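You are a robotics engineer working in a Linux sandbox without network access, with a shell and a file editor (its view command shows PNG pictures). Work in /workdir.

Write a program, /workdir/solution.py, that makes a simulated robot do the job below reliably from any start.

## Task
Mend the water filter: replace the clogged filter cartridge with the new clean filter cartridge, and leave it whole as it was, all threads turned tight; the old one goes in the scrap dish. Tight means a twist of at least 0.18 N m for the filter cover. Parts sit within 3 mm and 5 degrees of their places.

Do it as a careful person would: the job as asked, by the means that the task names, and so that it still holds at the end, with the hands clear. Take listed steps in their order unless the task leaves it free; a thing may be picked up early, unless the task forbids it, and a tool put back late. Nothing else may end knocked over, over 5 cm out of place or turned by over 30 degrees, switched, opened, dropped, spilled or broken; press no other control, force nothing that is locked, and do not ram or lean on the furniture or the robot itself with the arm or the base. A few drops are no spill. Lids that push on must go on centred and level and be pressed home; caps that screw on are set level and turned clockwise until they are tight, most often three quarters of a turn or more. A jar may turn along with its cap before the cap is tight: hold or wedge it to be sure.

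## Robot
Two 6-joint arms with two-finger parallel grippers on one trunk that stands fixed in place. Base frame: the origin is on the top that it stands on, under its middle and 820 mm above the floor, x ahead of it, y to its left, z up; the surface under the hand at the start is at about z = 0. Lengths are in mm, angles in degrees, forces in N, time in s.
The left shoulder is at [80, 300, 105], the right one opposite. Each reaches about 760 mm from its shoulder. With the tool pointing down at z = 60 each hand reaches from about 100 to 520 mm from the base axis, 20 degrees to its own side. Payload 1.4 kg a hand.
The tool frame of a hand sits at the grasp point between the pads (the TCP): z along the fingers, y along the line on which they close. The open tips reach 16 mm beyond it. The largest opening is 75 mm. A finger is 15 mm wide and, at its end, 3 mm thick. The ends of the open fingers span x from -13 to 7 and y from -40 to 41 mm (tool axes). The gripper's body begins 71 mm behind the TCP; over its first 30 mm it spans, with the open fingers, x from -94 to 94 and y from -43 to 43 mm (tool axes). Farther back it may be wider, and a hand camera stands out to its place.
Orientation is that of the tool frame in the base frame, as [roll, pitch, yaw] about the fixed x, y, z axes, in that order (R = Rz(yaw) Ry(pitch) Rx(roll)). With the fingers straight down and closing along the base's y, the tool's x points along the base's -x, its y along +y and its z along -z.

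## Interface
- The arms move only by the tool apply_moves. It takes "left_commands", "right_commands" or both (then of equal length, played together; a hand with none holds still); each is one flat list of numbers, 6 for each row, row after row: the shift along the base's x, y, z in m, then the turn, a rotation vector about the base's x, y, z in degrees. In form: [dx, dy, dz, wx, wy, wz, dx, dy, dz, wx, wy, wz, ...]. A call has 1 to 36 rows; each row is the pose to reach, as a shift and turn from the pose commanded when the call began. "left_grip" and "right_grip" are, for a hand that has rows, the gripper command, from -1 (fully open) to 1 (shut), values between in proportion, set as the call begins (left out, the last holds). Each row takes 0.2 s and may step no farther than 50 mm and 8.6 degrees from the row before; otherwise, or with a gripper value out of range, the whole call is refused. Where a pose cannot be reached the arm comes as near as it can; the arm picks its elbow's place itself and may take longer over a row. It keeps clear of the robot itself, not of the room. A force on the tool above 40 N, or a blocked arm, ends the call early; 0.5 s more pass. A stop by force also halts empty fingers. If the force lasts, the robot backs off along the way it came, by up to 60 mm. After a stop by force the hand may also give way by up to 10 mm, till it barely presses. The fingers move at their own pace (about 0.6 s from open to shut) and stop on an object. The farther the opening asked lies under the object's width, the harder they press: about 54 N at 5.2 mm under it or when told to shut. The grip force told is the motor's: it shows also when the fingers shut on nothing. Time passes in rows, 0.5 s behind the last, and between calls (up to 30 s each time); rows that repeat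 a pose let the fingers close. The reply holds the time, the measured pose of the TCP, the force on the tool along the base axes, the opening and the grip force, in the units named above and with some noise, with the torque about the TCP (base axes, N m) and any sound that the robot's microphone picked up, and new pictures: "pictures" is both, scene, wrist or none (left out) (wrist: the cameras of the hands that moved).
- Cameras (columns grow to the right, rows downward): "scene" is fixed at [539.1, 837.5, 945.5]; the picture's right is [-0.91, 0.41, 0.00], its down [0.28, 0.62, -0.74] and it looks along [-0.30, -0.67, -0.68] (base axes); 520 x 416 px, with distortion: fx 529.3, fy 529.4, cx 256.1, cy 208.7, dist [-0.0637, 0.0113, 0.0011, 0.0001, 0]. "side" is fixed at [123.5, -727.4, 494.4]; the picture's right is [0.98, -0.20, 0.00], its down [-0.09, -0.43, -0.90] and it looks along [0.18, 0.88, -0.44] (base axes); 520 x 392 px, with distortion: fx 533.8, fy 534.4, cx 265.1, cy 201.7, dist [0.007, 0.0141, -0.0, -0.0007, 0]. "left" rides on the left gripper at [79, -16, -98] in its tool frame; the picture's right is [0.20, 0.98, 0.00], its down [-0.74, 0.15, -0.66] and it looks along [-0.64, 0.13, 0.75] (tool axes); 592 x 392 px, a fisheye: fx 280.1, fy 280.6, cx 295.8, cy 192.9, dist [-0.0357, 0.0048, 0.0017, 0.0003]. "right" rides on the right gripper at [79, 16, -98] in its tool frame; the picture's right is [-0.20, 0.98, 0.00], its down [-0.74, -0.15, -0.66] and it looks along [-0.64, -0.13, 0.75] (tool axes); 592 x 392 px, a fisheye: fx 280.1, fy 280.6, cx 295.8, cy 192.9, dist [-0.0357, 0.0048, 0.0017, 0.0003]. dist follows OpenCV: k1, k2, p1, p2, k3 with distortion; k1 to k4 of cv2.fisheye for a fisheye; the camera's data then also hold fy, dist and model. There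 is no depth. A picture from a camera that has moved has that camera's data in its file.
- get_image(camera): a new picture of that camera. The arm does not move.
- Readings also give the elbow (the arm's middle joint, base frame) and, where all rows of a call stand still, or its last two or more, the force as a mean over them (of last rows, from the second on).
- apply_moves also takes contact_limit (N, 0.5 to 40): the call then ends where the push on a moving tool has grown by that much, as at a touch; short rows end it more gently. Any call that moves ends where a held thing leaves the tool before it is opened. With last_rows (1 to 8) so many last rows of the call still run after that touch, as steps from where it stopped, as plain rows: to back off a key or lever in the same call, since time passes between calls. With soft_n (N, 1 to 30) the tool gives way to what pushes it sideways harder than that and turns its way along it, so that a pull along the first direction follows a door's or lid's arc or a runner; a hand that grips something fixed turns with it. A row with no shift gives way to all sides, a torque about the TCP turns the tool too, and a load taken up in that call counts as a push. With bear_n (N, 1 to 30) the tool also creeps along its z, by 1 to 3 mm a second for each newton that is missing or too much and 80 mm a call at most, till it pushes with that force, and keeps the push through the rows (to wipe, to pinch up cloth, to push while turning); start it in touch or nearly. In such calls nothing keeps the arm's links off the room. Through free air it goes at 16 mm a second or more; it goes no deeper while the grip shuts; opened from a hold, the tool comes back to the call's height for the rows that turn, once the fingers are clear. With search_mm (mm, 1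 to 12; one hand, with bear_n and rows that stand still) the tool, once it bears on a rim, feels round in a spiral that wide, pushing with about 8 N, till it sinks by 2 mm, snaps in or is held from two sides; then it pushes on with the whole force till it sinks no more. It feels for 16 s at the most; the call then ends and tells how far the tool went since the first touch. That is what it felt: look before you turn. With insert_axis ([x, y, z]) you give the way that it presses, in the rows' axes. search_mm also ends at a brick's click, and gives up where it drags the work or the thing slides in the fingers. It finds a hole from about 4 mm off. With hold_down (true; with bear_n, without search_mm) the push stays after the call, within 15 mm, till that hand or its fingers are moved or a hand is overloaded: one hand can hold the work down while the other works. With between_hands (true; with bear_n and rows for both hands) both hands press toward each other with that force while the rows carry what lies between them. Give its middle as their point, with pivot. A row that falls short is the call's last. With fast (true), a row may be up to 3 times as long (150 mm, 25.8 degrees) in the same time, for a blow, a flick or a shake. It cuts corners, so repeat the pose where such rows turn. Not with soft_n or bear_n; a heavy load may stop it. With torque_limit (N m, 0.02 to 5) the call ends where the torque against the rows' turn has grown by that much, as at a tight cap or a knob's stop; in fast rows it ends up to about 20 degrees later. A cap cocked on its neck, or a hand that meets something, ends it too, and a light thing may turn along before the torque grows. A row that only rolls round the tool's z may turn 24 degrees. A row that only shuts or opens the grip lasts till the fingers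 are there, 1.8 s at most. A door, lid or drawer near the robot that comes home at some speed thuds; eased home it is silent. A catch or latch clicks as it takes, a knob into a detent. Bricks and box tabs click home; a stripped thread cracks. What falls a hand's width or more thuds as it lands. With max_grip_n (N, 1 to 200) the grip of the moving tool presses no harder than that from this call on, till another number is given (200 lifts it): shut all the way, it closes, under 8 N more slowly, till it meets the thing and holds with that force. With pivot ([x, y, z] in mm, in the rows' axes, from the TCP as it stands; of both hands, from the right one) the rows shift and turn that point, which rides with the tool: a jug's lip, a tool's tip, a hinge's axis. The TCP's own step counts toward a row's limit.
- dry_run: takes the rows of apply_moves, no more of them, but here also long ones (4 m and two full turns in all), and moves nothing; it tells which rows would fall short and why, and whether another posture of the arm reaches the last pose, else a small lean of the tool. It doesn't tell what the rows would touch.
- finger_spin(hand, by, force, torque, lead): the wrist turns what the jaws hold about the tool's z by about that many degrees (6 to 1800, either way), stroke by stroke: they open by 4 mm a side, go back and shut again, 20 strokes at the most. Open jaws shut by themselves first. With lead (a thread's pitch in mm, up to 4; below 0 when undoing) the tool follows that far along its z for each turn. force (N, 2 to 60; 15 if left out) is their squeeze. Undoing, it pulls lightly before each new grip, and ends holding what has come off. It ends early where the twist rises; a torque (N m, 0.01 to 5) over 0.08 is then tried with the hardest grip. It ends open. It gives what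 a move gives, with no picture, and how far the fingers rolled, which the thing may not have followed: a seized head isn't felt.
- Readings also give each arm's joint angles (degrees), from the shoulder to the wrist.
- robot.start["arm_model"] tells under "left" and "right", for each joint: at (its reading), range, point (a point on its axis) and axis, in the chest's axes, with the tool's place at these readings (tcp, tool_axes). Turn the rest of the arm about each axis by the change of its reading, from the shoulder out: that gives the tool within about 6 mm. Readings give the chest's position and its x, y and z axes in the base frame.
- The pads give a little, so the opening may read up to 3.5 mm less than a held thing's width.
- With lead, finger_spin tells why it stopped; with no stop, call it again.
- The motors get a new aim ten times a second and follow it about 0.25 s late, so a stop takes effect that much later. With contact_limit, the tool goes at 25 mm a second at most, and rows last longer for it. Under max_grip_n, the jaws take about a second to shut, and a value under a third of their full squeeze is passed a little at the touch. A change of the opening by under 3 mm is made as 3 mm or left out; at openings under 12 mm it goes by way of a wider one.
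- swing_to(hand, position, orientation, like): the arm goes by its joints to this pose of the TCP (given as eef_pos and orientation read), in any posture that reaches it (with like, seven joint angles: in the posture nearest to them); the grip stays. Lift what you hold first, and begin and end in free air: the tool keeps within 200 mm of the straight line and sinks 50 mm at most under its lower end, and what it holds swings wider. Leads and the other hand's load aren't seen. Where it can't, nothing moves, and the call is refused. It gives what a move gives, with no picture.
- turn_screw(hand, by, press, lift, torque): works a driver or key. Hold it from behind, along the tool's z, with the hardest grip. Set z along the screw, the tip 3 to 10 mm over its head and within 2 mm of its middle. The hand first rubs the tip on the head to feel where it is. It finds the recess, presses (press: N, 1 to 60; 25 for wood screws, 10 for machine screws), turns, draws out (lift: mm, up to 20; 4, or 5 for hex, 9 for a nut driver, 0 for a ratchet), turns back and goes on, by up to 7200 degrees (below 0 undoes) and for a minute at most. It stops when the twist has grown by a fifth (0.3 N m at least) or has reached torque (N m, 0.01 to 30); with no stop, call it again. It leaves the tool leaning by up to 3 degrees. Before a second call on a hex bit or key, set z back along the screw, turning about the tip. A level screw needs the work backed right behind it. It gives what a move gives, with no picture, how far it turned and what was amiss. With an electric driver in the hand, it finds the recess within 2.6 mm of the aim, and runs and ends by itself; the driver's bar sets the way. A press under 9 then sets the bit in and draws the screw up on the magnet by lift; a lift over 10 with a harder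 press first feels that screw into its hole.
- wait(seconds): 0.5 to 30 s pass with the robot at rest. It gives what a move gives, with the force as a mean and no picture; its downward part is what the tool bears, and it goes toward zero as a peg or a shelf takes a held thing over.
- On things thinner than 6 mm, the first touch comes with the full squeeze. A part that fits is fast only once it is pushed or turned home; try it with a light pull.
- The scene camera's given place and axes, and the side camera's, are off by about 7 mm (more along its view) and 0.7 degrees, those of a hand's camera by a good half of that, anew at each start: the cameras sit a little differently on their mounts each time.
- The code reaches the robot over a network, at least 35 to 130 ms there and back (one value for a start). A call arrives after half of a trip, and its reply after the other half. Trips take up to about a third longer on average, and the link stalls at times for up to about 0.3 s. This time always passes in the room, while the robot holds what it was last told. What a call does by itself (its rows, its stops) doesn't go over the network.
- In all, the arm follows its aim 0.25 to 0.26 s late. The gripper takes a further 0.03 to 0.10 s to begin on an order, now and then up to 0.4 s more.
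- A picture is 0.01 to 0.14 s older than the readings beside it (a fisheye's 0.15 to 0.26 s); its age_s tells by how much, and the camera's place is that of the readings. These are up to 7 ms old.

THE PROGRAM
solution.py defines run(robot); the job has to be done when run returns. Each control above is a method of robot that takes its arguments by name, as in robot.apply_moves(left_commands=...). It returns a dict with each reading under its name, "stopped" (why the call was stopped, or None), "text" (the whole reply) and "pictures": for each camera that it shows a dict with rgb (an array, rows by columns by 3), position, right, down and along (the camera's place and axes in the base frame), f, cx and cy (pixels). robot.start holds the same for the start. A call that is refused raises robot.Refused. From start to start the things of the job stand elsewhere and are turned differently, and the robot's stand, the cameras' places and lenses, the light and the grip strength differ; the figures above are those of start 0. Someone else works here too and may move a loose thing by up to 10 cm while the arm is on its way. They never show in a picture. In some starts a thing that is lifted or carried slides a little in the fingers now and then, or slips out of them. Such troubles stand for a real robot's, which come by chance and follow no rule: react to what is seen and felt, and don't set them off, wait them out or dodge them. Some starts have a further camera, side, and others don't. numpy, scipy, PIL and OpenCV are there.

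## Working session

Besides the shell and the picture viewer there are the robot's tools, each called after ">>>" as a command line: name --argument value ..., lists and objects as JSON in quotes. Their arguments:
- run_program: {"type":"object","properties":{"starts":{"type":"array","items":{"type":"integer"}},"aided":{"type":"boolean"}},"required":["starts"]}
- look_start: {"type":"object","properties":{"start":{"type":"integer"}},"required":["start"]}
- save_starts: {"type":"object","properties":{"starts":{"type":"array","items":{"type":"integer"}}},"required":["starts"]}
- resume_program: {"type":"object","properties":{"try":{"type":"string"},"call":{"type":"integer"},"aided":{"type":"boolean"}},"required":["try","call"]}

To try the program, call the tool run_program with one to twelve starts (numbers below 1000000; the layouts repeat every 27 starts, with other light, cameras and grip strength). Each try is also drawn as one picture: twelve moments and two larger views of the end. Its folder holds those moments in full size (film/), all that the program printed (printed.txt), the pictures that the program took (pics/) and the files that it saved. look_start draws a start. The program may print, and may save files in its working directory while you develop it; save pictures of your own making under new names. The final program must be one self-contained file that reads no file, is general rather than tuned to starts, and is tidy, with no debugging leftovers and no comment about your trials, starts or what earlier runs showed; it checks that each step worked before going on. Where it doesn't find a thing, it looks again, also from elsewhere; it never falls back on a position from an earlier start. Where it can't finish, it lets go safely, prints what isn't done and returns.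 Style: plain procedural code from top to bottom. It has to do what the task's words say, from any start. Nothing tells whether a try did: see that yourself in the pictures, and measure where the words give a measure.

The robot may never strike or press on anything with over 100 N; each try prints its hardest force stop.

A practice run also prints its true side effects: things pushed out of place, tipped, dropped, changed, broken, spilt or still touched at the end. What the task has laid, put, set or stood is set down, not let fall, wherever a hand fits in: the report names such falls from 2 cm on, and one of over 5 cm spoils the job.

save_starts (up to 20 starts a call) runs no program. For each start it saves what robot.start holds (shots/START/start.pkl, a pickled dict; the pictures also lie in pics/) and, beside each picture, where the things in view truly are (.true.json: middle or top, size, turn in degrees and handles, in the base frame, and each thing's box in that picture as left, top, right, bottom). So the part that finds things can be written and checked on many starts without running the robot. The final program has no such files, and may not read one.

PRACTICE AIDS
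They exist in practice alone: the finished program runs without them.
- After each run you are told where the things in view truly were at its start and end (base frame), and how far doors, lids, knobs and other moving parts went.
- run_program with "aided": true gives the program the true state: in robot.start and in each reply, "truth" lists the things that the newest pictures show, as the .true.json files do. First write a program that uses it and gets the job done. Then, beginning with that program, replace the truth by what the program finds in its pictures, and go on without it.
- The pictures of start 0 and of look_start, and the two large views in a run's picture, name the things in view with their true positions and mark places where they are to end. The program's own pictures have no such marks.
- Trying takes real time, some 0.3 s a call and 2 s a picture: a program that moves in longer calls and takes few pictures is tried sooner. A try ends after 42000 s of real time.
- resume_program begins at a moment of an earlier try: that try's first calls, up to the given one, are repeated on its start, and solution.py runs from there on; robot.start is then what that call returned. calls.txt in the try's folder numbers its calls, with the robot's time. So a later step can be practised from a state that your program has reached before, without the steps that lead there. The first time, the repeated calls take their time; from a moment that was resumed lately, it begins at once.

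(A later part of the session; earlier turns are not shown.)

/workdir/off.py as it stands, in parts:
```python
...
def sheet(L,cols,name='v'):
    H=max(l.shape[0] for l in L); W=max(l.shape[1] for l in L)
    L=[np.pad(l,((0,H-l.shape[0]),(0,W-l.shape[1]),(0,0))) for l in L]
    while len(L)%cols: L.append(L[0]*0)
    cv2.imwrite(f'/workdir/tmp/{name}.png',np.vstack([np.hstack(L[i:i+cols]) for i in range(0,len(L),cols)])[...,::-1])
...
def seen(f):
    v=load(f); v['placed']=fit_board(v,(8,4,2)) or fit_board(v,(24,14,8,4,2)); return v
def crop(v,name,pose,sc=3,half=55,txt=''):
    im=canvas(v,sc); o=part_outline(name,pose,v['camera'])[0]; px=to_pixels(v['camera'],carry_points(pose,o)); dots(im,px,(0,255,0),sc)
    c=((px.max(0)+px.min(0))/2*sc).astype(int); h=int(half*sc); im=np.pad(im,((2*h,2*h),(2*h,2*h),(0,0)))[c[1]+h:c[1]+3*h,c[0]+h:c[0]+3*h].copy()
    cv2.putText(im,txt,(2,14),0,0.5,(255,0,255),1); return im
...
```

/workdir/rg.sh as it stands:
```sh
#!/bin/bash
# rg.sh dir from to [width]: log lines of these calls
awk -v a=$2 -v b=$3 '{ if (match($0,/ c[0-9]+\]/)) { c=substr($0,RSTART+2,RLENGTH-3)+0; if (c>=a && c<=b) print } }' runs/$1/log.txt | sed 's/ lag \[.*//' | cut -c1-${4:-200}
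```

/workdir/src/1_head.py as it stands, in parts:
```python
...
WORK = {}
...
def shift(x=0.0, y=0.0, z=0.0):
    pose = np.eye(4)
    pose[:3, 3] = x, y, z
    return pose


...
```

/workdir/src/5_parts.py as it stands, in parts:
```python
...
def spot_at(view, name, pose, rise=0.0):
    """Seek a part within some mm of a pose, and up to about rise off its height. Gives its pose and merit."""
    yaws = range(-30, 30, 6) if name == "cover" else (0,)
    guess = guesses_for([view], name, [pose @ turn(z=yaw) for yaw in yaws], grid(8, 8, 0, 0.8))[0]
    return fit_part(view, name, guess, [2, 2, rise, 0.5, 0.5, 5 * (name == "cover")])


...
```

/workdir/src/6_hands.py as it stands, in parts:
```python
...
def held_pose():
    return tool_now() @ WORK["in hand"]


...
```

```bash
cd /workdir && cat > fl.sh <<'E'
#!/bin/bash
./rg.sh $1 $2 $3 280 | grep -v "trim" | sed 's/clogged:[^ ]* [^ ]* [^ ]*//; s/housing:.*//; s/cover:[^ ]* [^ ]* [^ ]*//; s/scrap dish:[^ ]* [^ ]* [^ ]*//; s/  */ /g' | cut -c1-170
E
chmod +x fl.sh; ./fl.sh 045_start3014 556 573; echo; ./fl.sh 045_start3020 384 399; echo; ./fl.sh 045_start3021 756 773; grep -o "gasket:[^ ]* [^ ]* [^ ]*" runs/045_start3021/log.txt | tail -3
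```

```text
[789 c559] view 90 by note_grip tool [-56.1 72.1 29.2] gap 22.5 clean:[306, -95, 68]t0 mesh strainer:[306, -95, 95]t0 gasket:[255, -18, 15]t0 
[789 c559] gripped gasket 22.5 [ 0.28 -0.01 17.21] 0.42
[793 c561] follow 9 free d [ -0. -2. -25. 27. -0. -0.] e [-0.34 0.39 -0.27 0.31 -0.03 -0.25] mm [ 1.8 -1.3 -1. ]
[793 c562] view 91 by check_hold tool [-54.8 71.5 148. ] gap 22.5 clean:[306, -95, 68]t0 mesh strainer:[306, -95, 95]t0 gasket:[257, -19, 134]t0 
[793 c562] hold gasket [-0.02 -0.02 17.72] 0.42 [-1.38 -0.27 19.55] 0.43 2.2
[796 c564] follow 7 free d [-16. -6. 9. -3. 1. 11.] e [-0.08 0.76 -0.23 0.19 0.15 -0.12] mm [ 1.1 -0.4 -3. ]
[796 c565] view 92 by check_hold tool [ -0.4 -2.5 146.5] gap 22.5 clean:[306, -95, 68]t0 mesh strainer:[306, -95, 95]t0 gasket:[306, -96, 131]t1 
[796 c565] hold gasket [ 0.01 0. 17.74] 0.42 [-1.08 -0.21 19.26] 0.43 1.5
[796 c565] miss [ 0.14 -0.51 17. ] 2.3199596690927056
[800 c567] follow 5 free d [ 0. -3. 7. -7. -0. 0.] e [ 0.1 0.63 -0.11 0.11 -0.12 -0.07] mm [-0.4 0.8 -2.8]
[800 c568] view 93 by check_hold tool [ -2.3 -1.7 125.8] gap 22.5 clean:[306, -95, 68]t0 mesh strainer:[306, -95, 95]t0 gasket:[306, -96, 111]t1 
[800 c568] hold gasket [ 0.06 -0.02 17.53] 0.38 [ 1.17 0.17 16.12] 0.42 2.7
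[800 c568] miss [ 0.54 -0.5 -2.42] 1.1959247656354812
[804 c570] follow 6 PRESS d [0. 2. 0. 0. 0. 0.] e [ 0.04 -0.04 -0.02 0.07 0. -0.07] mm [-0.3 0. 0.3]
[804 c570] sunk to [-0.48 -1.6 97.42] [-2.1, -3.0, 1.4]
[804 c570] release [-0.48 -1.6 97.42] [-2.1, -3.0, 1.4]

[579 c384] view 66 by check_hold tool [ -2.1 -2.9 147. ] gap 22.4 clean:[306, -23, 68]t0 mesh strainer:[306, -23, 95]t0 gasket:[306, -24, 131]t0 
[579 c384] hold gasket [-0.77 -0.01 18.53] 0.42 [-1.31 -0.11 19.28] 0.45 0.7
[579 c384] miss [-0.17 -0.33 17.36] 1.8317872558073087
[582 c386] follow 5 free d [ 0. -3. 8. -7. 0. 0.] e [ 0.16 0.56 -0.1 0.27 -0.02 0.1 ] mm [-1.2 0.4 -3. ]
[582 c387] view 67 by check_hold tool [ -4. -2.5 126.3] gap 22.4 clean:[306, -23, 68]t0 mesh strainer:[306, -23, 95]t0 gasket:[306, -24, 111]t1 
[582 c387] hold gasket [-0.65 -0.09 18.26] 0.45 [-0.98 -0.13 18.73] 0.45 0.2
[582 c387] miss [-0.48 -0.64 -2.76] 1.1779985421097716
[585 c389] follow 6 PRESS d [0. 2. 0. 0. 0. 0.] e [-0.01 -0.54 0.1 -0.07 -0.1 -0.01] mm [-0.3 -0.1 2.9]
[585 c389] sunk to [ -1.52 -1.7 100.07] [-1.9, -1.9, 2.2]
[585 c389] release [ -1.52 -1.7 100.07] [-1.9, -1.9, 2.2]
[592 c394] follow 8 PRESS d [ 0. -3. 0. 0. 0. 0.] e [ 0.09 0.76 -0.22 0.17 0.01 0.09] mm [-0.1 0.8 -3.7]
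[597 c398] follow 5 free d [ 0. 2. -6. 5. 0. 0.] e [ 0. 0.13 0.2 0.07 -0. 0. ] mm [-0.6 -0.7 -1.6]
[597 c399] view 68 by find_part tool [ -3.5 -3.7 138.8] gap 38.9 clean:[306, -23, 68]t0 mesh strainer:[306, -23, 95]t0 gasket:[306, -24, 104]t17 
[597 c399] spot gasket -> [ -1.1 -1.5 102.5]r[ 0. -0. -0.]
[597 c399] MOVED gasket astray [ -1.13 -1.48 102.5 ] 0

[1063 c760] follow 8 PRESS d [ 0. -3. 0. 0. 0. 0.] e [-0.11 0.35 -0.11 0.05 -0.06 -0.02] mm [ 0.6 -0. -1.4]
[1069 c764] follow 5 free d [-0. 3. -5. 5. -0. -0.] e [-0.07 0.22 0.2 0.18 -0.01 0.03] mm [-0.8 -1.2 -1.8]
[1069 c765] view 121 by find_part tool [ -2.4 -3.8 142.8] gap 39.1 clean:[292, -84, 68]t0 mesh strainer:[291, -83, 95]t0 gasket:[289, -86, 105]t147 
[1069 c765] spot gasket -> None
[1072 c767] follow 5 free d [-0. 0. -1. 1. -0. -0.] e [ 0.01 0.17 0.14 0.09 -0. 0.01] mm [-0.6 -0.5 -1.4]
[1074 c769] follow 5 free d [ 0. -19. 16. -8. 0. 0.] e [ 0.18 -0. 0.31 -0.07 0.25 0.22] mm [-0.8 -0.3 -1.4]
[1074 c770] view 122 by look_from tool [-31.9 -35.2 168.7] gap 39.1 clean:[292, -84, 68]t0 mesh strainer:[291, -83, 95]t0 gasket:[289, -86, 105]t147 
[1074 c770] spot gasket -> None
[1079 c772] follow 14 free d [ -7. 8. -9. 8. -12. -69.] e [-0.11 0.3 0.11 0.24 -0.15 -0.19] mm [-0.6 -0.7 -2. ]
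[1079 c773] view 123 by look_from tool [ 19.5 -42. 168.1] gap 39.1 clean:[292, -84, 68]t0 mesh strainer:[291, -83, 95]t0 gasket:[289, -86, 105]t147 
[1079 c773] spot gasket -> [-3.3 0.2 99. ]r[ 0. -0. -0.]
[1079 c773] MOVED gasket filter [-3.34 0.16 99. ] 0
gasket:[289, -86, 105]t147
gasket:[289, -86, 105]t147
gasket:[289, -86, 105]t147
```

```bash
cd /workdir && ./fl.sh 045_start3014 571 582; ./fl.sh 045_start3012 585 650 | grep -v "follow\|hold"; cat > t46.py <<'E'
from off import *
L=[]
for n in sys.argv[1:]:
    if 'start' in n: run=n; continue
    v=seen(f'runs/{run}/w{int(n):03d}.pkl'); p,m=spot_at(v,'gasket',shift(z=99),2.0) if not WORK['held'] else (held_pose(),0)
    L.append(crop(v,'gasket',p,4,38,f'{n} {m:.2f} {p[:3,3].round(1)}'))
sheet(L,4)
E
python3 t46.py 045_start3014 93 94 045_start3020 67 68 045_start3021 120 121 122 123
```

```text
[810 c575] follow 8 PRESS d [ 0. -3. 0. 0. 0. 0.] e [-0.09 0.52 -0.08 0.1 -0.03 -0.07] mm [ 0.4 -0.3 -2.4]
[815 c579] follow 5 free d [ 0. 3. -5. 5. 0. -0.] e [0.03 0.21 0.08 0.11 0.02 0.03] mm [-0.6 -0.3 -1.4]
[815 c580] view 94 by find_part tool [ -1.2 -3.1 135.6] gap 38.9 clean:[308, -96, 68]t0 mesh strainer:[308, -96, 95]t0 gasket:[299, -89, 105]t90 
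[815 c580] spot gasket -> None
[818 c582] follow 5 free d [-0. 0. -3. 3. -0. -0.] e [-0.06 0.09 0.37 0.04 -0.17 0.04] mm [-1.3 -0.8 -1.9]
[838 c585] view 94 by note_grip tool [-57.2 73.7 29.6] gap 22.1 clean:[315, -39, 68]t0 mesh strainer:[316, -39, 95]t0 gasket:[255, 33, 15]t0 
[838 c585] gripped gasket 22.1 [-0.91 0.07 17.72] 0.42
[846 c591] miss [-0.09 -1.04 16.7 ] 1.889769435475024
[849 c594] miss [-0.1 -1.05 -1.87] 0.5940579609286323
[856 c599] miss [-0.29 0.23 1.87] 0.5976682734162218
[860 c601] sunk to [ -0.84 -0.57 102.74] [-0.9, -2.0, 3.6]
[860 c602] NOTE not in gasket [ -0.62 -0.95 103.78]
[863 c604] miss [-0.17 -1.95 -2.28] 1.7501378296850012
[874 c613] miss [-0.99 1.28 -0.55] 1.2248149853573966
[884 c620] miss [-0.52 0.71 -0.55] 1.1752380050743307
[887 c622] sunk to [ -2.18 0.47 103.93] [-1.5, -1.8, 4.4]
[887 c623] NOTE not in gasket [ -1.41 -0.15 104.9 ]
[890 c625] miss [-3.51 -0.57 -0.64] 2.6466788847603597
[893 c628] miss [-1.27 -0.79 -3.94] 0.33472298570195724
[899 c633] miss [ 0.31 -0.21 2.66] 1.3994837804509914
[903 c635] sunk to [-0.23 -1.05 99.09] [-1.6, -1.9, 0.9]
[903 c635] release [-0.23 -1.05 99.09] [-1.6, -1.9, 0.9]
[914 c645] view 105 by find_part tool [ -3. -2.5 135.7] gap 38.8 clean:[315, -39, 68]t0 mesh strainer:[316, -40, 95]t0 gasket:[315, -40, 102]t0 
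[914 c645] spot gasket -> [ 0.5 -1.2 99.9]r[ 0. -0. -0.]
[914 c645] MOVED gasket filter [ 0.51 -1.22 99.91] 0
[920 c650] view 106 by find_part tool [ -0.8 -2.5 136.7] gap 38.8 clean:[315, -39, 68]t0 mesh strainer:[316, -40, 95]t0 gasket:[315, -40, 102]t0 
[920 c650] spot gasket -> [ 0.5 -1.2 99.8]r[ 0. -0. -0.]
```

View /workdir/tmp/v.png

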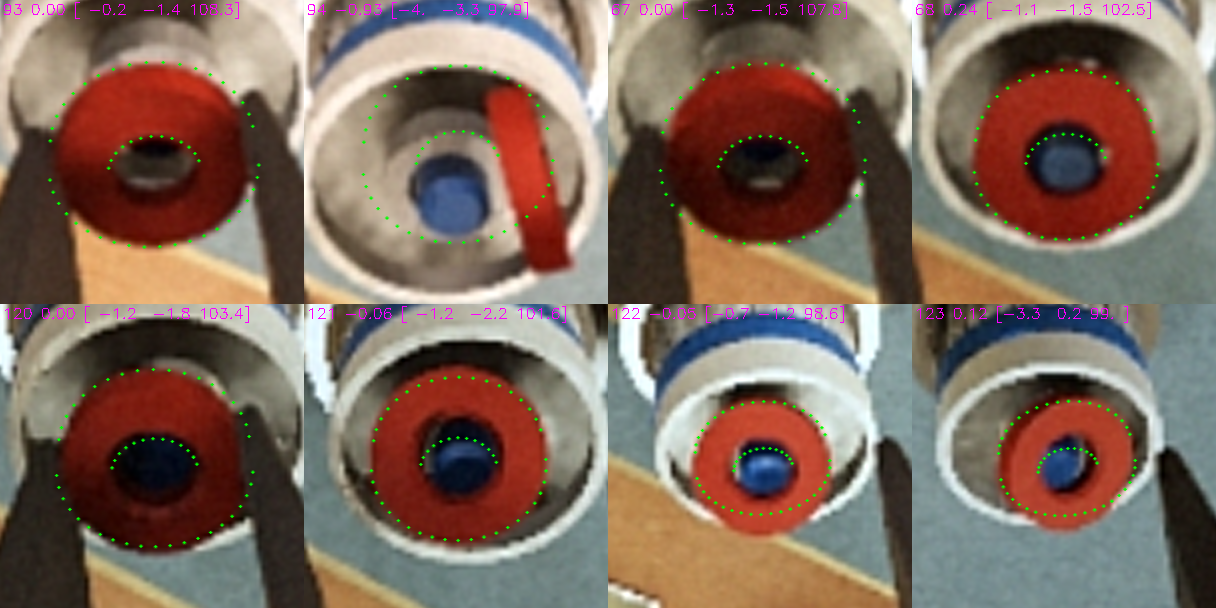

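```bash
cd /workdir && wc -l src/*.py && cat src/6_hands.py
```

```text
  139 src/1_head.py
  120 src/2_arm.py
  235 src/3_eye.py
  107 src/4_moves.py
  230 src/5_parts.py
  486 src/6_hands.py
  172 src/7_job.py
 1489 total
# ---------------------------------------------------------------- planning around the things on the board

def yaw_of(hand):
    return np.degrees(np.arctan2(-hand[0, 1], hand[1, 1]))


def held_pose():
    return tool_now() @ WORK["in hand"]


def held_height():
    return lowest(WORK["held"], held_pose())


def standing(without=None):
    """All that stands on the board, as rows of x, y, radius and top."""
    things = [(0, 0, HOUSING_RADIUS, HOUSING_TOP), *PEGS]
    things += [(x * (BLOCK[0] - 6), y * (BLOCK[1] - 6), 7, BLOCK[2]) for x, y, _ in grid(1, 1, 0, 0.25)]
    if "dish" in WORK:
        wall = [step[:2] for step in grid(1, 1, 0, 0.125) if np.abs(step).max() == 1]
        things += [(*WORK["dish"] + step * (DISH_HALF - 3), 5, DISH_TOP) for step in wall]
    for name, pose in WORK["at"].items():
        for radius, along in PARTS[name]["shape"] if name not in (without, WORK["held"]) else ():
            x, y, z = carry_points(pose, (0, 0, along))
            things.append((x, y, radius, z + radius * norm(pose[:2, 2])))
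    return np.array(things, float)


def clear_height():
    return max(standing()[:, 3].max(), MAT_Z + PARTS["cover"]["height"]) + 25


def whereabouts(name):
    pose = WORK["at"][name]
    x, y, z = pose[:3, 3]
    if lean_of(pose) > 5:
        return "astray"
    if np.hypot(x, y) < 3.5 and abs(z - PARTS[name]["seat"]) < PARTS[name]["play"]:
        return "filter"
    if abs(z - ground(x, y)) > 3 or np.hypot(x, y) < PARTS[name]["radius"] + 60:
        return "astray"
    return {MAT_Z: "mat", DISH_FLOOR: "dish"}.get(ground(x, y), "astray")


def opening(name):
    return min(2 * PARTS[name]["radius"] + 14, FULL_GAP)


def clearance(points, things):
    apart = norm(points[:, None, :2] - things[:, :2], axis=2) - things[:, 2]
    return np.maximum(apart, points[:, None, 2] - things[:, 3]).min(initial=np.inf)


def room_for(hand, name):
    """How far the hand, open for a part, stays from the ground and from all but what is right under the tool.

    A blocked view of the fingertips counts as little room."""
    gap = opening(name)
    chains = finger_outlines(gap) + [[(-94, y, -71), (100, y, -71)] for y in (-43, -15, 15, 43)]
    points = carry_points(hand, np.vstack([strokes(chain, 5)[0] for chain in chains]))
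    tips = carry_points(hand, [(x, y, TIP) for x in (-5, 7) for y in (-gap / 2, gap / 2)])
    body = carry_points(hand, [(x, y, -71) for x in (-94, 100) for y in (-43, 43)])
    for y in np.linspace(-gap / 2 - 20, gap / 2 + 20, 7):
        sweep = strokes([(-5, np.clip(y, -gap / 2, gap / 2), TIP), (-94, y, -55)], 5)[0]
        points = np.vstack([points, carry_points(hand, sweep)])
    things = standing(name)
    things = things[(norm(things[:, :2] - hand[:2, 3], axis=1) > 12) & (things[:, 3] > tips[:, 2].min())]
    sight = carry_points(hand, strokes([(0, 0, TIP), EYE["mount"][:3, 3]], 5)[0])
    room = min(clearance(points, things), max(clearance(sight, things), 2), body[:, 2].min() - MAT_Z - 4)
    sunk = min(ground(*tips.mean(axis=0)[:2]), MAT_Z) - tips[:, 2].min()
    return min(room, -sunk) if sunk > 1 else room


def best_hand(hands, name, rise):
    """The first of these poses that the arm reaches, also higher by rise, with room around it. Else the roomiest.

    Gives the pose and its room."""
    best = (None, -np.inf)
    for hand in hands:
        room = room_for(hand, name)
        if room > best[1] + 1 and within_reach(hand) and within_reach(shift(z=rise) @ hand):
            best = hand, room
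            if room > ROOM:
                break
    return best


def hover(name, hand):
    """The pose above this one at which the open fingers are off a part."""
    up = np.cross(hand[:3, 1], np.cross([0, 0, 1], hand[:3, 1]))
    return shift(*up * max(PARTS[name]["height"] - PARTS[name]["tips"] + 8, 22)) @ hand


def grasp_pose(name, pose, yaw, pitch):
    """The hand's pose on a part. Yaw and pitch are those that it would have if the part stood upright."""
    part, lean = PARTS[name], np.radians(abs(pitch))
    height = part["tips"] + part["depth"] / 2 * np.cos(lean) + 7 * np.sin(lean)
    tilt = np.cross([0, 0, 1], pose[:3, 2])
    frame = shift(*pose[:3, 3]) @ turn(*tilt * lean_of(pose) / norm(tilt)) if lean_of(pose) > 5 else shift(*pose[:3, 3])
    return frame @ hand_pose((0, 0, height), yaw, pitch) @ shift(z=part["depth"] / 2 - TIP)


def slanting_grasps(name, pose):
    """Grasps for a part that leans, the best first: across its lean, and with little pitch now and once it stands."""
    heading, found = np.degrees(np.arctan2(pose[1, 2], pose[0, 2])), []
    for yaw in heading + np.arange(0, 360, 15):
        for pitch in range(-180, 180, 4):
            hand = grasp_pose(name, pose, yaw, pitch)
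            lean, skew = 180 - lean_of(hand), abs(hand[2, 1])
            swing = abs(wrap(yaw_of(hand) - outward(pose[:3, 3])))
            if lean < MOST_PITCH and skew < 0.4 and swing < 120:
                found.append((hand, max(abs(pitch), lean) + 100 * skew + 0.05 * swing))
    return [hand for hand, _ in sorted(found, key=merit_of)]


def plan_grasp(name):
    pose, pitches = WORK["at"][name], range(PARTS[name]["pitch"], MOST_PITCH, 6)
    hands = (grasp_pose(name, pose, outward(pose[:3, 3]) + yaw, pitch) for pitch in pitches for yaw in YAW_CHOICES)
    grasp, room = best_hand(slanting_grasps(name, pose) if lean_of(pose) > 5 else hands, name, 25)
    if room < -4:
        raise Trouble(f"the {name} is out of reach")
    return grasp


def held_pitch():
    """The pitch that the hand would have if the held part stood upright."""
    return np.degrees(np.arctan2(-WORK["in hand"][0, 2], -WORK["in hand"][2, 2]))


def release_lean():
    """The lean at which the held part is put down: none, one that it rights itself from, or else on its side."""
    part = PARTS[WORK["held"]]
    lean = max(abs(held_pitch()) - part["slant"], 0)
    return lean if lean < part["rocks"] else 90


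def best_release(place, rise):
    """The hand's pose that puts the held part down at a place, and its room.

    One that is laid on its side gets its top turned towards the arm as far as may be, ready for a better grip."""
    name, side = WORK["held"], np.sign(held_pitch())
    stance = turn(y=side * release_lean()) @ shift(z=-PARTS[name]["length"] / 2)
    hand = shift(z=-lowest(name, stance)) @ stance @ turn(z=-yaw_of(inv(WORK["in hand"]))) @ inv(WORK["in hand"])
    yaws = YAW_CHOICES[::-1] if side * release_lean() == 90 else YAW_CHOICES
    return best_hand((shift(*place) @ turn(z=outward(place) + yaw) @ hand for yaw in yaws), name, rise)


def plan_release(place):
    for rise in (15, 0):
        hand, _ = best_release(place, rise)
        if hand is not None:
            return hand
    raise Trouble(f"the {WORK['held']} cannot be brought to its place")


def spot_on_mat():
    """A place on the mat for the held part: clear of everything, within reach, and near its usual one."""
    part, things = PARTS[WORK["held"]], standing()
    size = np.hypot(part["radius"], 0.6 * part["length"] * np.sin(np.radians(release_lean())))
    edge = size + 12
    spots = np.mgrid[MAT[0] + edge:MAT[1] - edge:10, MAT[2] + edge:MAT[3] - edge:10].reshape(2, -1).T
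    apart = norm(spots[:, None] - things[:, :2], axis=2) - things[:, 2] - size
    lack = np.maximum(15 + 0.4 * (things[:, 3] - MAT_Z) - apart, 0).max(axis=1)
    order = np.argsort(0.3 * norm(spots - part["aside"], axis=1) + lack)
    for room in (ROOM - 1, ROOM / 2, 0):
        for x, y in spots[order][apart[order].min(axis=1) > room]:
            if ground(x, y) == MAT_Z and best_release((x, y, MAT_Z), 25)[1] > room:
                return np.array([x, y, MAT_Z])
    raise Trouble(f"there is no room for the {WORK['held']}")


def spot_in_dish():
    """The place for the held part that is nearest to the dish's middle and within reach."""
    steps = grid(24, 24, 0, 6)
    for step in steps[np.argsort(norm(steps, axis=1))]:
        place = np.r_[WORK["dish"], DISH_FLOOR] + step
        if best_release(place, 25)[1] > 0:
            return place
    raise Trouble("the dish is out of reach")


def travel(robot, pose):
    """Take the empty hand to a pose by way of a height that clears everything on the board."""
    here, height = tool_now(), clear_height() + TIP
    if norm((here - pose)[:2, 3]) > 15 or norm(rotation_vector(inv(here) @ pose)) > 35:
        for end in (here, pose):
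            if end[2, 3] < height - 3:
                glide(robot, shift(z=height - end[2, 3]) @ end)
    glide(robot, pose)


def look_from(robot, x, y, swing=0):
    """Look down from over a place, or from as near to it as the robot's mast and the arms' feet allow."""
    ahead, left, _ = carry_points(EYE["board"], (x, y, 0))
    x += max(120, left + 20, min(-left - 60, 200), ahead) - ahead
    travel(robot, hand_pose((x, y, 170), outward((x, y)) + swing, 12))
    return look(robot)


def look_at(robot, point, swing):
    """Look down on a point with the hand turned by swing from its easiest direction."""
    x, y, _ = point - carry_points(turn(z=outward(point) + swing), (45, 0, 0))
    return look_from(robot, x, y, swing)


# ---------------------------------------------------------------- keeping track of the parts

def review(view):
    """Note where the dish and the loose parts stand now, as far as they show."""
    spot_dish(view)
    for name in PARTS:
        known = WORK["at"].get(name)
        if name != WORK["held"] and (known is None or known[2, 3] < BLOCK[2]):
            pose = spot_standing(view, name, (MAT_Z,))
            if pose is not None and (known is None or norm((pose - known)[:2, 3]) > 10):
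                say("NOTE review", name, pose[:3, 3])
                WORK["at"][name] = pose


def spot(view, name):
    """Seek a part where it was last, on the filter, and wherever else it may stand upright. Gives its pose or None."""
    guesses, last = [(shift(z=PARTS[name]["seat"]), 2.0)], WORK["at"].get(name)
    if last is not None and whereabouts(name) == "astray":
        pose, merit = spot_around(view, name, last)
        if merit > 0 and (lean_of(pose) > 7 or pose[2, 3] > ground(*pose[:2, 3]) + 4):
            return pose
    if last is not None and last[2, 3] < BLOCK[2] + 4:
        guesses.insert(0, (shift(*last[:2, 3], ground(*last[:2, 3])), 0.0))
    for guess, rise in guesses:
        pose, merit = spot_at(view, name, guess, rise)
        if merit > 0:
            return pose
    return spot_standing(view, name, (MAT_Z, DISH_FLOOR, BLOCK[2]))


def search(robot, name):
    """Look over the board for a part that may have fallen anywhere, and then closely at each likely place.

    Gives its likeliest pose or None."""
    part, views, best = PARTS[name], [], (None, 0.0)
    set_gap(robot, FULL_GAP)
    for station in STATIONS:
        views.append(look_from(robot, *station))
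        pose = spot_standing(views[-1], name, (MAT_Z, DISH_FLOOR))
        if pose is not None and spot_at(look_at(robot, pose[:3, 3], 0), name, pose)[1] > 0:
            return pose
    places = changed_places(views, name)
    was_near = name in WORK["at"] and norm(WORK["at"][name][:2, 3]) < 2 * HOUSING_RADIUS
    places.insert(0 if was_near else 2, (0, 0, (part["seat"] + part["entry"] + part["length"]) / 2))
    for place in places:
        views = [look_at(robot, place, swing) for swing in (60, -60, 0)]
        found = spot_fallen(views, name, place)
        say("NOTE seeking", name, np.array(place), round(found[1], 2), middle_of(name, found[0])[:3, 3].round(), round(lean_of(found[0])))
        best = max(best, found, key=merit_of)
        if best[1] > 0.1:
            break
    return best[0]


def find_part(robot, name):
    """Look for a part from where the hand is, then from higher up and from either side, then all over the board."""
    pose, place = spot(look(robot), name), WORK["at"].get(name, tool_now())[:3, 3]
    for swing in (0, 70, -70):
        if pose is None:
            pose = spot(look_at(robot, place, swing), name)
    if pose is None:
        pose = search(robot, name)
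    if pose is None:
        raise Trouble(f"the {name} is not to be found")
    WORK["at"][name] = pose


def fit_in_hand(view, pose, spread):
    """Fit the held part, with the spread along the hand's level axes. The rubber gasket is squashed by the grip."""
    name, hand = WORK["held"], tool_now()
    width = min(1.0, (ARM["gap"] + 0.9) / 2 / PARTS[name]["radius"]) if name == "gasket" else 1.0
    squash = hand @ np.diag([1, width, 1, 1]) @ inv(hand)
    pose, merit = fit_part(view, name, squash @ pose, spread, shift(*hand[:3, 3]) @ turn(z=yaw_of(hand)))
    pose = inv(squash) @ pose
    return shift(*pose[:3, 3]) @ turn(*rotation_vector(pose)), merit


def note_grip(robot, name):
    """See where a part that has just been gripped sits between the fingers."""
    seat = inv(tool_now()) @ WORK["at"][name]
    WORK.update({"held": name, "in hand": shift(y=-seat[1, 3]) @ seat})
    view = look(robot)
    pose, merit = fit_in_hand(view, held_pose(), [1.5, 0.7, 0, 0, 0, 3 * (name == "cover")])
    say("gripped", name, ARM["gap"], (inv(tool_now()) @ pose)[:3, 3], round(merit, 2))
    if merit > 0:
        WORK["in hand"] = inv(tool_now()) @ pose
    WORK["as gripped"] = WORK["in hand"]


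def check_hold(robot):
    """See where the held part sits between the fingers, since it may have slid or swung. Gives the view."""
    view, name = look(robot), WORK["held"]
    hand, depth, spin = tool_now(), PARTS[name]["depth"], 2 * (name == "cover")
    gripped, pivot = hand @ WORK["as gripped"], hand @ shift(z=TIP - depth / 2)
    steps = carry_points(turn(z=yaw_of(hand)) @ shift(z=-0.15 * depth), grid(min(6, depth), 0, depth / 2, 0.8))
    guesses = guesses_for([view], name, [pivot @ turn(y=by) @ inv(pivot) @ gripped for by in range(-15, 16, 3)], steps)
    pose, merit = fit_in_hand(view, gripped, [1, 0.3, min(1.5, 0.2 * depth), 0, 1, spin])
    slid = max((fit_in_hand(view, guess, [1.5, 0.5, 2, 0.7 * spin, 2, 2 * spin]) for guess in guesses), key=merit_of)
    say("hold", WORK["held"], (inv(hand) @ pose)[:3, 3], round(merit, 2), (inv(hand) @ slid[0])[:3, 3], round(slid[1], 2), round(lean_of(inv(pose) @ slid[0]), 1))
    if slid[1] > max(merit + 0.15, 2 * merit + 0.05, 0):
        say("NOTE slid", WORK["held"], (slid[0] - held_pose())[:3, 3], round(lean_of(inv(held_pose()) @ slid[0]), 1), round(merit, 2), round(slid[1], 2))
        pose, merit = slid
        WORK["as gripped"] = inv(hand) @ pose
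    if merit > 0:
        WORK["in hand"] = inv(hand) @ pose
    return view


# ---------------------------------------------------------------- handling the parts

def open_fingers(robot, name):
    """Open the fingers off a part. From the gasket they rise half open, or they could wedge in the strainer's rim."""
    loose = 2 * PARTS[name]["radius"] + 3.5
    if name == "gasket" and ARM["gap"] < loose:
        send(robot, [ARM["joints"]] * 2)
        set_gap(robot, loose)
        sink(robot, -16)
    set_gap(robot, opening(name))


def pick_up(robot, name):
    part = PARTS[name]
    for attempt in range(8):
        travel(robot, hover(name, plan_grasp(name)))
        set_gap(robot, opening(name))
        expected = WORK["at"][name]
        find_part(robot, name)
        if norm((WORK["at"][name] - expected)[:3, 3]) > 12:
            continue
        grasp = plan_grasp(name)
        miss = inv(tool_now()) @ hover(name, grasp)
        if norm(rotation_vector(miss)) > 20 and attempt < 3:
            continue
        if norm((tool_now() - hover(name, grasp))[:2, 3]) > 2.5 or norm(rotation_vector(miss)) > 8:
            travel(robot, hover(name, grasp))
        move(robot, shift(z=1.5) @ grasp, step=6)
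        if norm((tool_now() - grasp)[:3, 3]) < 9:
            trim(robot, (0, 0, TIP), carry_points(grasp, (0, 0, TIP)), 1.3, 0.15 * part["depth"])
            set_gap(robot, 0, part["force"])
            if -6 < ARM["gap"] - 2 * part["radius"] < 3:
                note_grip(robot, name)
                return
        say("NOTE no grip", name, ARM["gap"], (tool_now() - grasp)[:3, 3])
        open_fingers(robot, name)
        move(robot, hover(name, grasp))
    raise Trouble(f"the {name} could not be gripped")


def lift(robot):
    """Raise the held part straight up till it clears everything."""
    for _ in range(3):
        if held_height() < clear_height() - 7:
            move(robot, shift(z=clear_height() - held_height()) @ tool_now())
            review(check_hold(robot))


def carry_over(robot, place):
    glide(robot, shift(z=clear_height() - place[2]) @ plan_release(place))
    review(check_hold(robot))


def let_go(robot):
    name, hand = WORK["held"], tool_now()
    say("release", held_pose()[:3, 3], ARM["reply"]["right_contact_force"])
    WORK["held"] = None
    open_fingers(robot, name)
    if hand[2, 3] < clear_height() + TIP:
        move(robot, hover(name, hand), step=8)


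def lower_onto(robot, level):
    """Let the held part down till it rests at a level. Tells whether it got there."""
    for _ in range(3):
        sink(robot, held_height() - level + 4.5)
        if abs(held_height() - level) > 2.5:
            say("NOTE rests off", held_pose()[:3, 3], level)
            check_hold(robot)
        if held_height() < level + 2:
            return True
    return False


def stand_down(robot, choose_spot):
    """Stand the held part where choose_spot says, once two looks on the way down leave that choice as it is."""
    for tries_left in range(3, -1, -1):
        lift(robot)
        place = choose_spot()
        carry_over(robot, place)
        if norm(choose_spot() - place) < 15 or not tries_left:
            move(robot, shift(z=25) @ plan_release(place))
            review(check_hold(robot))
            if norm(choose_spot() - place) < 15:
                break
    move(robot, shift(z=4) @ plan_release(place), step=5)
    lower_onto(robot, place[2])
    WORK["at"][WORK["held"]] = held_pose() if release_lean() == 90 else shift(*held_pose()[:2, 3], place[2])


def line_up(robot, place):
    """Hold the part so, a little above a place, that the shoulder alone will bring it there."""
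    for attempt in range(6):
        joints = joints_for(plan_release(place))
        above = tool_pose(joints - shoulder_turn(joints, 7))
        goal = carry_points(above, WORK["in hand"][:3, 3])
        miss = held_pose()[:3, 3] - goal
        say("miss", miss, lean_of(inv(above) @ tool_now()))
        if norm(miss) > 8 or lean_of(inv(above) @ tool_now()) > 2:
            move(robot, above, step=8)
        elif attempt and norm(miss[:2]) < 0.9 and abs(miss[2]) < 3:
            return
        else:
            trim(robot, WORK["in hand"][:3, 3], goal, 0.45, 2.0)
        check_hold(robot)


def set_into_filter(robot):
    """Line the held part up on the filter's axis and let it down to its seat. Tells whether it got there.

    The gasket is hardly pressed, or the fingers would slide down it into the strainer."""
    name = WORK["held"]
    seat, entry = PARTS[name]["seat"], PARTS[name]["entry"]
    press, short = (2, 2.5) if name == "gasket" else (4, 1)
    axis = WORK["at"]["new cartridge"][:2, 3] if entry > HOUSING_TOP else np.zeros(2)
    carry_over(robot, (*axis, entry))
    for offset in ((0, 0), (0, 0), (1.2, 0), (-1.2, 0), (0, 1.2), (0, -1.2)):
        line_up(robot, (*axis + offset, entry - 2))
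        sink(robot, min(held_pose()[2, 3] - seat + press, 18))
        say("sunk to", held_pose()[:3, 3], ARM["reply"]["right_contact_force"])
        if held_pose()[2, 3] > seat + 2:
            check_hold(robot)
        if held_pose()[2, 3] < entry - 3:
            if held_pose()[2, 3] > seat + 10:
                move(robot, shift(z=3) @ plan_release((*axis + offset, seat)), step=4, free=False)
            if held_pose()[2, 3] < seat + short or lower_onto(robot, seat):
                WORK["at"][name] = shift(*axis, seat)
                return True
        say("NOTE not in", name, held_pose()[:3, 3])
        move(robot, shift(z=entry + 6 - held_pose()[2, 3]) @ tool_now(), step=4, free=False)
    return False


def transfer(robot, name, goal):
    """Take a part to the mat, the dish or the filter, and take it up again till it has been set there and is seen so.

    A part that needed an unusual grip is first stood on the mat, and only from there does one go into the filter."""
    for attempt in range(10):
        if attempt and goal == "filter" and whereabouts(name) == "mat" and name in STACK[1:]:
            confirm(robot, STACK[STACK.index(name) - 1], "filter")
        slipped = False
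        try:
            pick_up(robot, name)
            lift(robot)
            awkward = abs(held_pitch() - PARTS[name]["pitch"]) > 28 or release_lean() > 0
            if goal == "mat" or awkward or (goal == "filter" and whereabouts(name) != "mat"):
                stand_down(robot, spot_on_mat)
            elif goal == "dish":
                stand_down(robot, spot_in_dish)
            elif not set_into_filter(robot):
                stand_down(robot, spot_on_mat)
        except Slipped:
            say("SLIPPED", name, held_pose()[:3, 3], ARM["gap"])
            print(f"The {name} slipped out of the fingers.")
            slipped = True
            if norm((held_pose() - WORK["at"][name])[:2, 3]) > 15:
                WORK["at"][name] = shift(*held_pose()[:2, 3], MAT_Z)
        let_go(robot)
        find_part(robot, name)
        say("MOVED", name, whereabouts(name), WORK["at"][name][:3, 3], round(lean_of(WORK["at"][name])))
        if whereabouts(name) == goal and not slipped:
            return
    raise Trouble(f"the {name} could not be brought to the {goal}")


def confirm(robot, name, goal):
    """See that a part is still where it was put, and put it back if it is not."""
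    travel(robot, hover(name, plan_grasp(name)))
    set_gap(robot, opening(name))
    find_part(robot, name)
    say("NOTE confirm", name, whereabouts(name))
    if whereabouts(name) != goal:
        transfer(robot, name, goal)
```

```bash
cd /workdir && cat src/7_job.py && cat t46.py
```

```text
# ---------------------------------------------------------------- the steps of the job

def park_left_arm(robot):
    robot.apply_moves(left_commands=np.outer(eased(12), [-0.09, 0.1, 0.09, 0, -22, 0]).ravel().tolist())


def survey(robot):
    """Find the board, the dish and the new cartridge, and learn the errors of arm and camera from several views."""
    move(robot, shift(z=40) @ tool_now())
    for point, yaw in (((220, -210, 190), 20), ((200, -60, 200), 40), ((270, -140, 185), 55)):
        move(robot, hand_pose(point, yaw, 12))
        if find_board(take_view(robot)):
            break
    else:
        raise Trouble("the filter's board is not to be found")
    for point, yaw in (((-50, -60, 175), 10), ((-50, -30, 175), 80), ((-30, -10, 170), 45)):
        move(robot, hand_pose(point, yaw, 12))
        view = look(robot)
        fit_fingers(view)
        review(view)
    say('calibrated', EYE['errors'][6:18])
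    for station in STATIONS:
        view = look_from(robot, *station)
        review(view)
        WORK["before"].append(dict(rgb=view["rgb"], camera=view["camera"], at=dict(WORK["at"])))
    if "dish" not in WORK:
        raise Trouble("the scrap dish is not to be found")
    if "new cartridge" not in WORK["at"]:
        find_part(robot, "new cartridge")


def cover_grasp(swing):
    """The hand's pose on the cover on the housing, turned by swing from its easiest direction."""
    return grasp_pose("cover", WORK["at"]["cover"], outward((0, 0)) + swing, PARTS["cover"]["pitch"])


def cover_height(robot):
    """Measure how high the cover sits on its thread. Gives None if it does not show well."""
    view, cover = look(robot), WORK["at"]["cover"]
    guess = guesses_for([view], "cover", [cover @ turn(z=yaw) for yaw in range(-30, 30, 5)], grid(4, 4, 0, 0.7))[0]
    pose, merit = fit_part(view, "cover", guess, [1.5, 1.5, 3, 1, 1, 4])
    say("cover", pose[:3, 3], rotation_vector(pose), round(merit, 2))
    if merit <= 0:
        return None
    WORK["at"]["cover"] = shift(z=np.clip(pose[2, 3], SHUT_Z, PARTS["cover"]["seat"]))
    return pose[2, 3]


def reach_round_cover(robot, swing):
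    """Bring the open fingers round the cover to where a stroke begins. Gives the cover's height as measured."""
    set_gap(robot, FULL_GAP)
    if tool_now()[2, 3] > cover_grasp(swing)[2, 3] + 20:
        move(robot, hover("cover", cover_grasp(swing)))
        look(robot)
    move(robot, cover_grasp(swing), step=22)
    return cover_height(robot)


def turn_cover(robot, by, **options):
    """Grip the cover and turn it by up to so many degrees, following the thread. Tells whether it went all the way."""
    grasp, height = cover_grasp(-by / 2), WORK["at"]["cover"][2, 3]
    set_gap(robot, 0)
    first = yaw_of(tool_now())
    rise = np.clip(height + THREAD_PITCH * by / 360, SHUT_Z, PARTS["cover"]["seat"]) - height - 2 * (by < 0)
    done = move(robot, shift(z=rise) @ turn(z=by) @ grasp, step=16, free=False, **options)
    turned = wrap(yaw_of(tool_now()) - first)
    say('stroke gap', ARM['gap'], 'turned', round(turned,1), ARM['reply']['right_torque'], ARM['reply']['right_contact_force'], tool_now()[:3,3])
    WORK["at"]["cover"] = shift(z=np.clip(height + THREAD_PITCH * turned / 360, SHUT_Z, PARTS["cover"]["seat"]))
    return done


def unscrew(robot):
    """Undo the cover till it stands at the thread's top and has stopped rising."""
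    heights = []
    for _ in range(16):
        height = reach_round_cover(robot, -STROKE / 2)
        if height is not None:
            heights.append(height)
        if len(heights) > 2 and heights[-1] > PARTS["cover"]["seat"] - 1.5 and heights[-1] - heights[-3] < 1.5:
            move(robot, hover("cover", tool_now()))
            return
        turn_cover(robot, STROKE)
    raise Trouble("the cover does not come loose")


def tighten(robot):
    """Turn the gripped cover on in small steps. Tells whether its twist rose well above the one asked for."""
    grasp, joints = tool_now(), ARM["joints"]
    for angle in range(3, 25, 3):
        joints = leaning_reach(turn(z=-angle) @ grasp, joints)
        send(robot, [joints] * 2)
        pause(robot)
        say("twist", angle, ARM["reply"]["right_torque"])
        if ARM["reply"]["right_torque"][2] > TIGHT_TWIST:
            return True
    return False


def screw_on(robot):
    """Turn the cover down its thread. Tells whether it ended tight and shut."""
    stops = 0
    for _ in range(14):
        reach_round_cover(robot, STROKE / 2)
        if turn_cover(robot, -STROKE, torque_limit=0.25):
            continue
        if WORK["at"]["cover"][2, 3] < SHUT_Z + 3 and tighten(robot):
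            set_gap(robot, FULL_GAP)
            cover_height(robot)
            say("TIGHT", WORK["at"]["cover"][:3, 3])
            if WORK["at"]["cover"][2, 3] < SHUT_Z + 2:
                return True
        say("NOTE early stop", WORK["at"]["cover"][:3, 3])
        stops += 1
        if stops > 3:
            break
    return False


def shut_filter(robot):
    for _ in range(2):
        transfer(robot, "cover", "filter")
        if screw_on(robot):
            return
        unscrew(robot)
    raise Trouble("the cover does not screw down")


def withdraw(robot):
    """Stand down whatever is still held, and take the hand up and away from the work."""
    height = 0.0
    try:
        if WORK["held"]:
            stand_down(robot, spot_on_mat)
    except Slipped:
        print(f"The {WORK['held']} slipped out of the fingers.")
    except (Trouble, robot.Refused):
        print(f"No free place was reached for the {WORK['held']}, so it is let down where it is.")
        height = held_height() - ground(*held_pose()[:2, 3])
    WORK["held"] = None
    try:
        if height > 0:
            move(robot, shift(z=-height) @ tool_now(), step=8, free=False, contact_limit=20)
        set_gap(robot, FULL_GAP)
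        move(robot, shift(z=max(clear_height() + TIP + 10 - tool_now()[2, 3], 0)) @ tool_now(), step=8)
        move(robot, hand_pose(carry_points(inv(EYE["board"]), (250, -280, 200)), 10, 15))
    except (Trouble, robot.Refused):
        print("The hand could not be drawn all the way back.")


def run(robot):
    set_up_arm(robot)
    set_up_eye(robot)
    inside = {name: shift(z=PARTS[name]["seat"]) for name in ("old cartridge", "strainer", "gasket")}
    WORK.clear()
    WORK.update({"held": None, "in hand": np.eye(4), "at": dict(inside, cover=shift(z=SHUT_Z)), "before": []})
    moves = [("cover", "mat"), ("gasket", "mat"), ("strainer", "mat"), ("old cartridge", "dish"),
             ("new cartridge", "filter"), ("strainer", "filter"), ("gasket", "filter")]
    try:
        park_left_arm(robot)
        survey(robot)
        unscrew(robot)
        while moves:
            transfer(robot, *moves[0])
            moves.pop(0)
        if whereabouts("old cartridge") != "dish":
            confirm(robot, "old cartridge", "dish")
        shut_filter(robot)
        print("Done: the new cartridge is in, the cover is tight, and the old cartridge is in the dish.")
    except (Trouble, robot.Refused) as trouble:
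        undone = [f"{name} to the {goal}" for name, goal in moves] + ["cover screwed on tight"]
        print(f"Stopped: {trouble}. Not done: {', '.join(undone)}.")
    withdraw(robot)
from off import *
L=[]
for n in sys.argv[1:]:
    if 'start' in n: run=n; continue
    v=seen(f'runs/{run}/w{int(n):03d}.pkl'); p,m=spot_at(v,'gasket',shift(z=99),2.0) if not WORK['held'] else (held_pose(),0)
    L.append(crop(v,'gasket',p,4,38,f'{n} {m:.2f} {p[:3,3].round(1)}'))
sheet(L,4)
```

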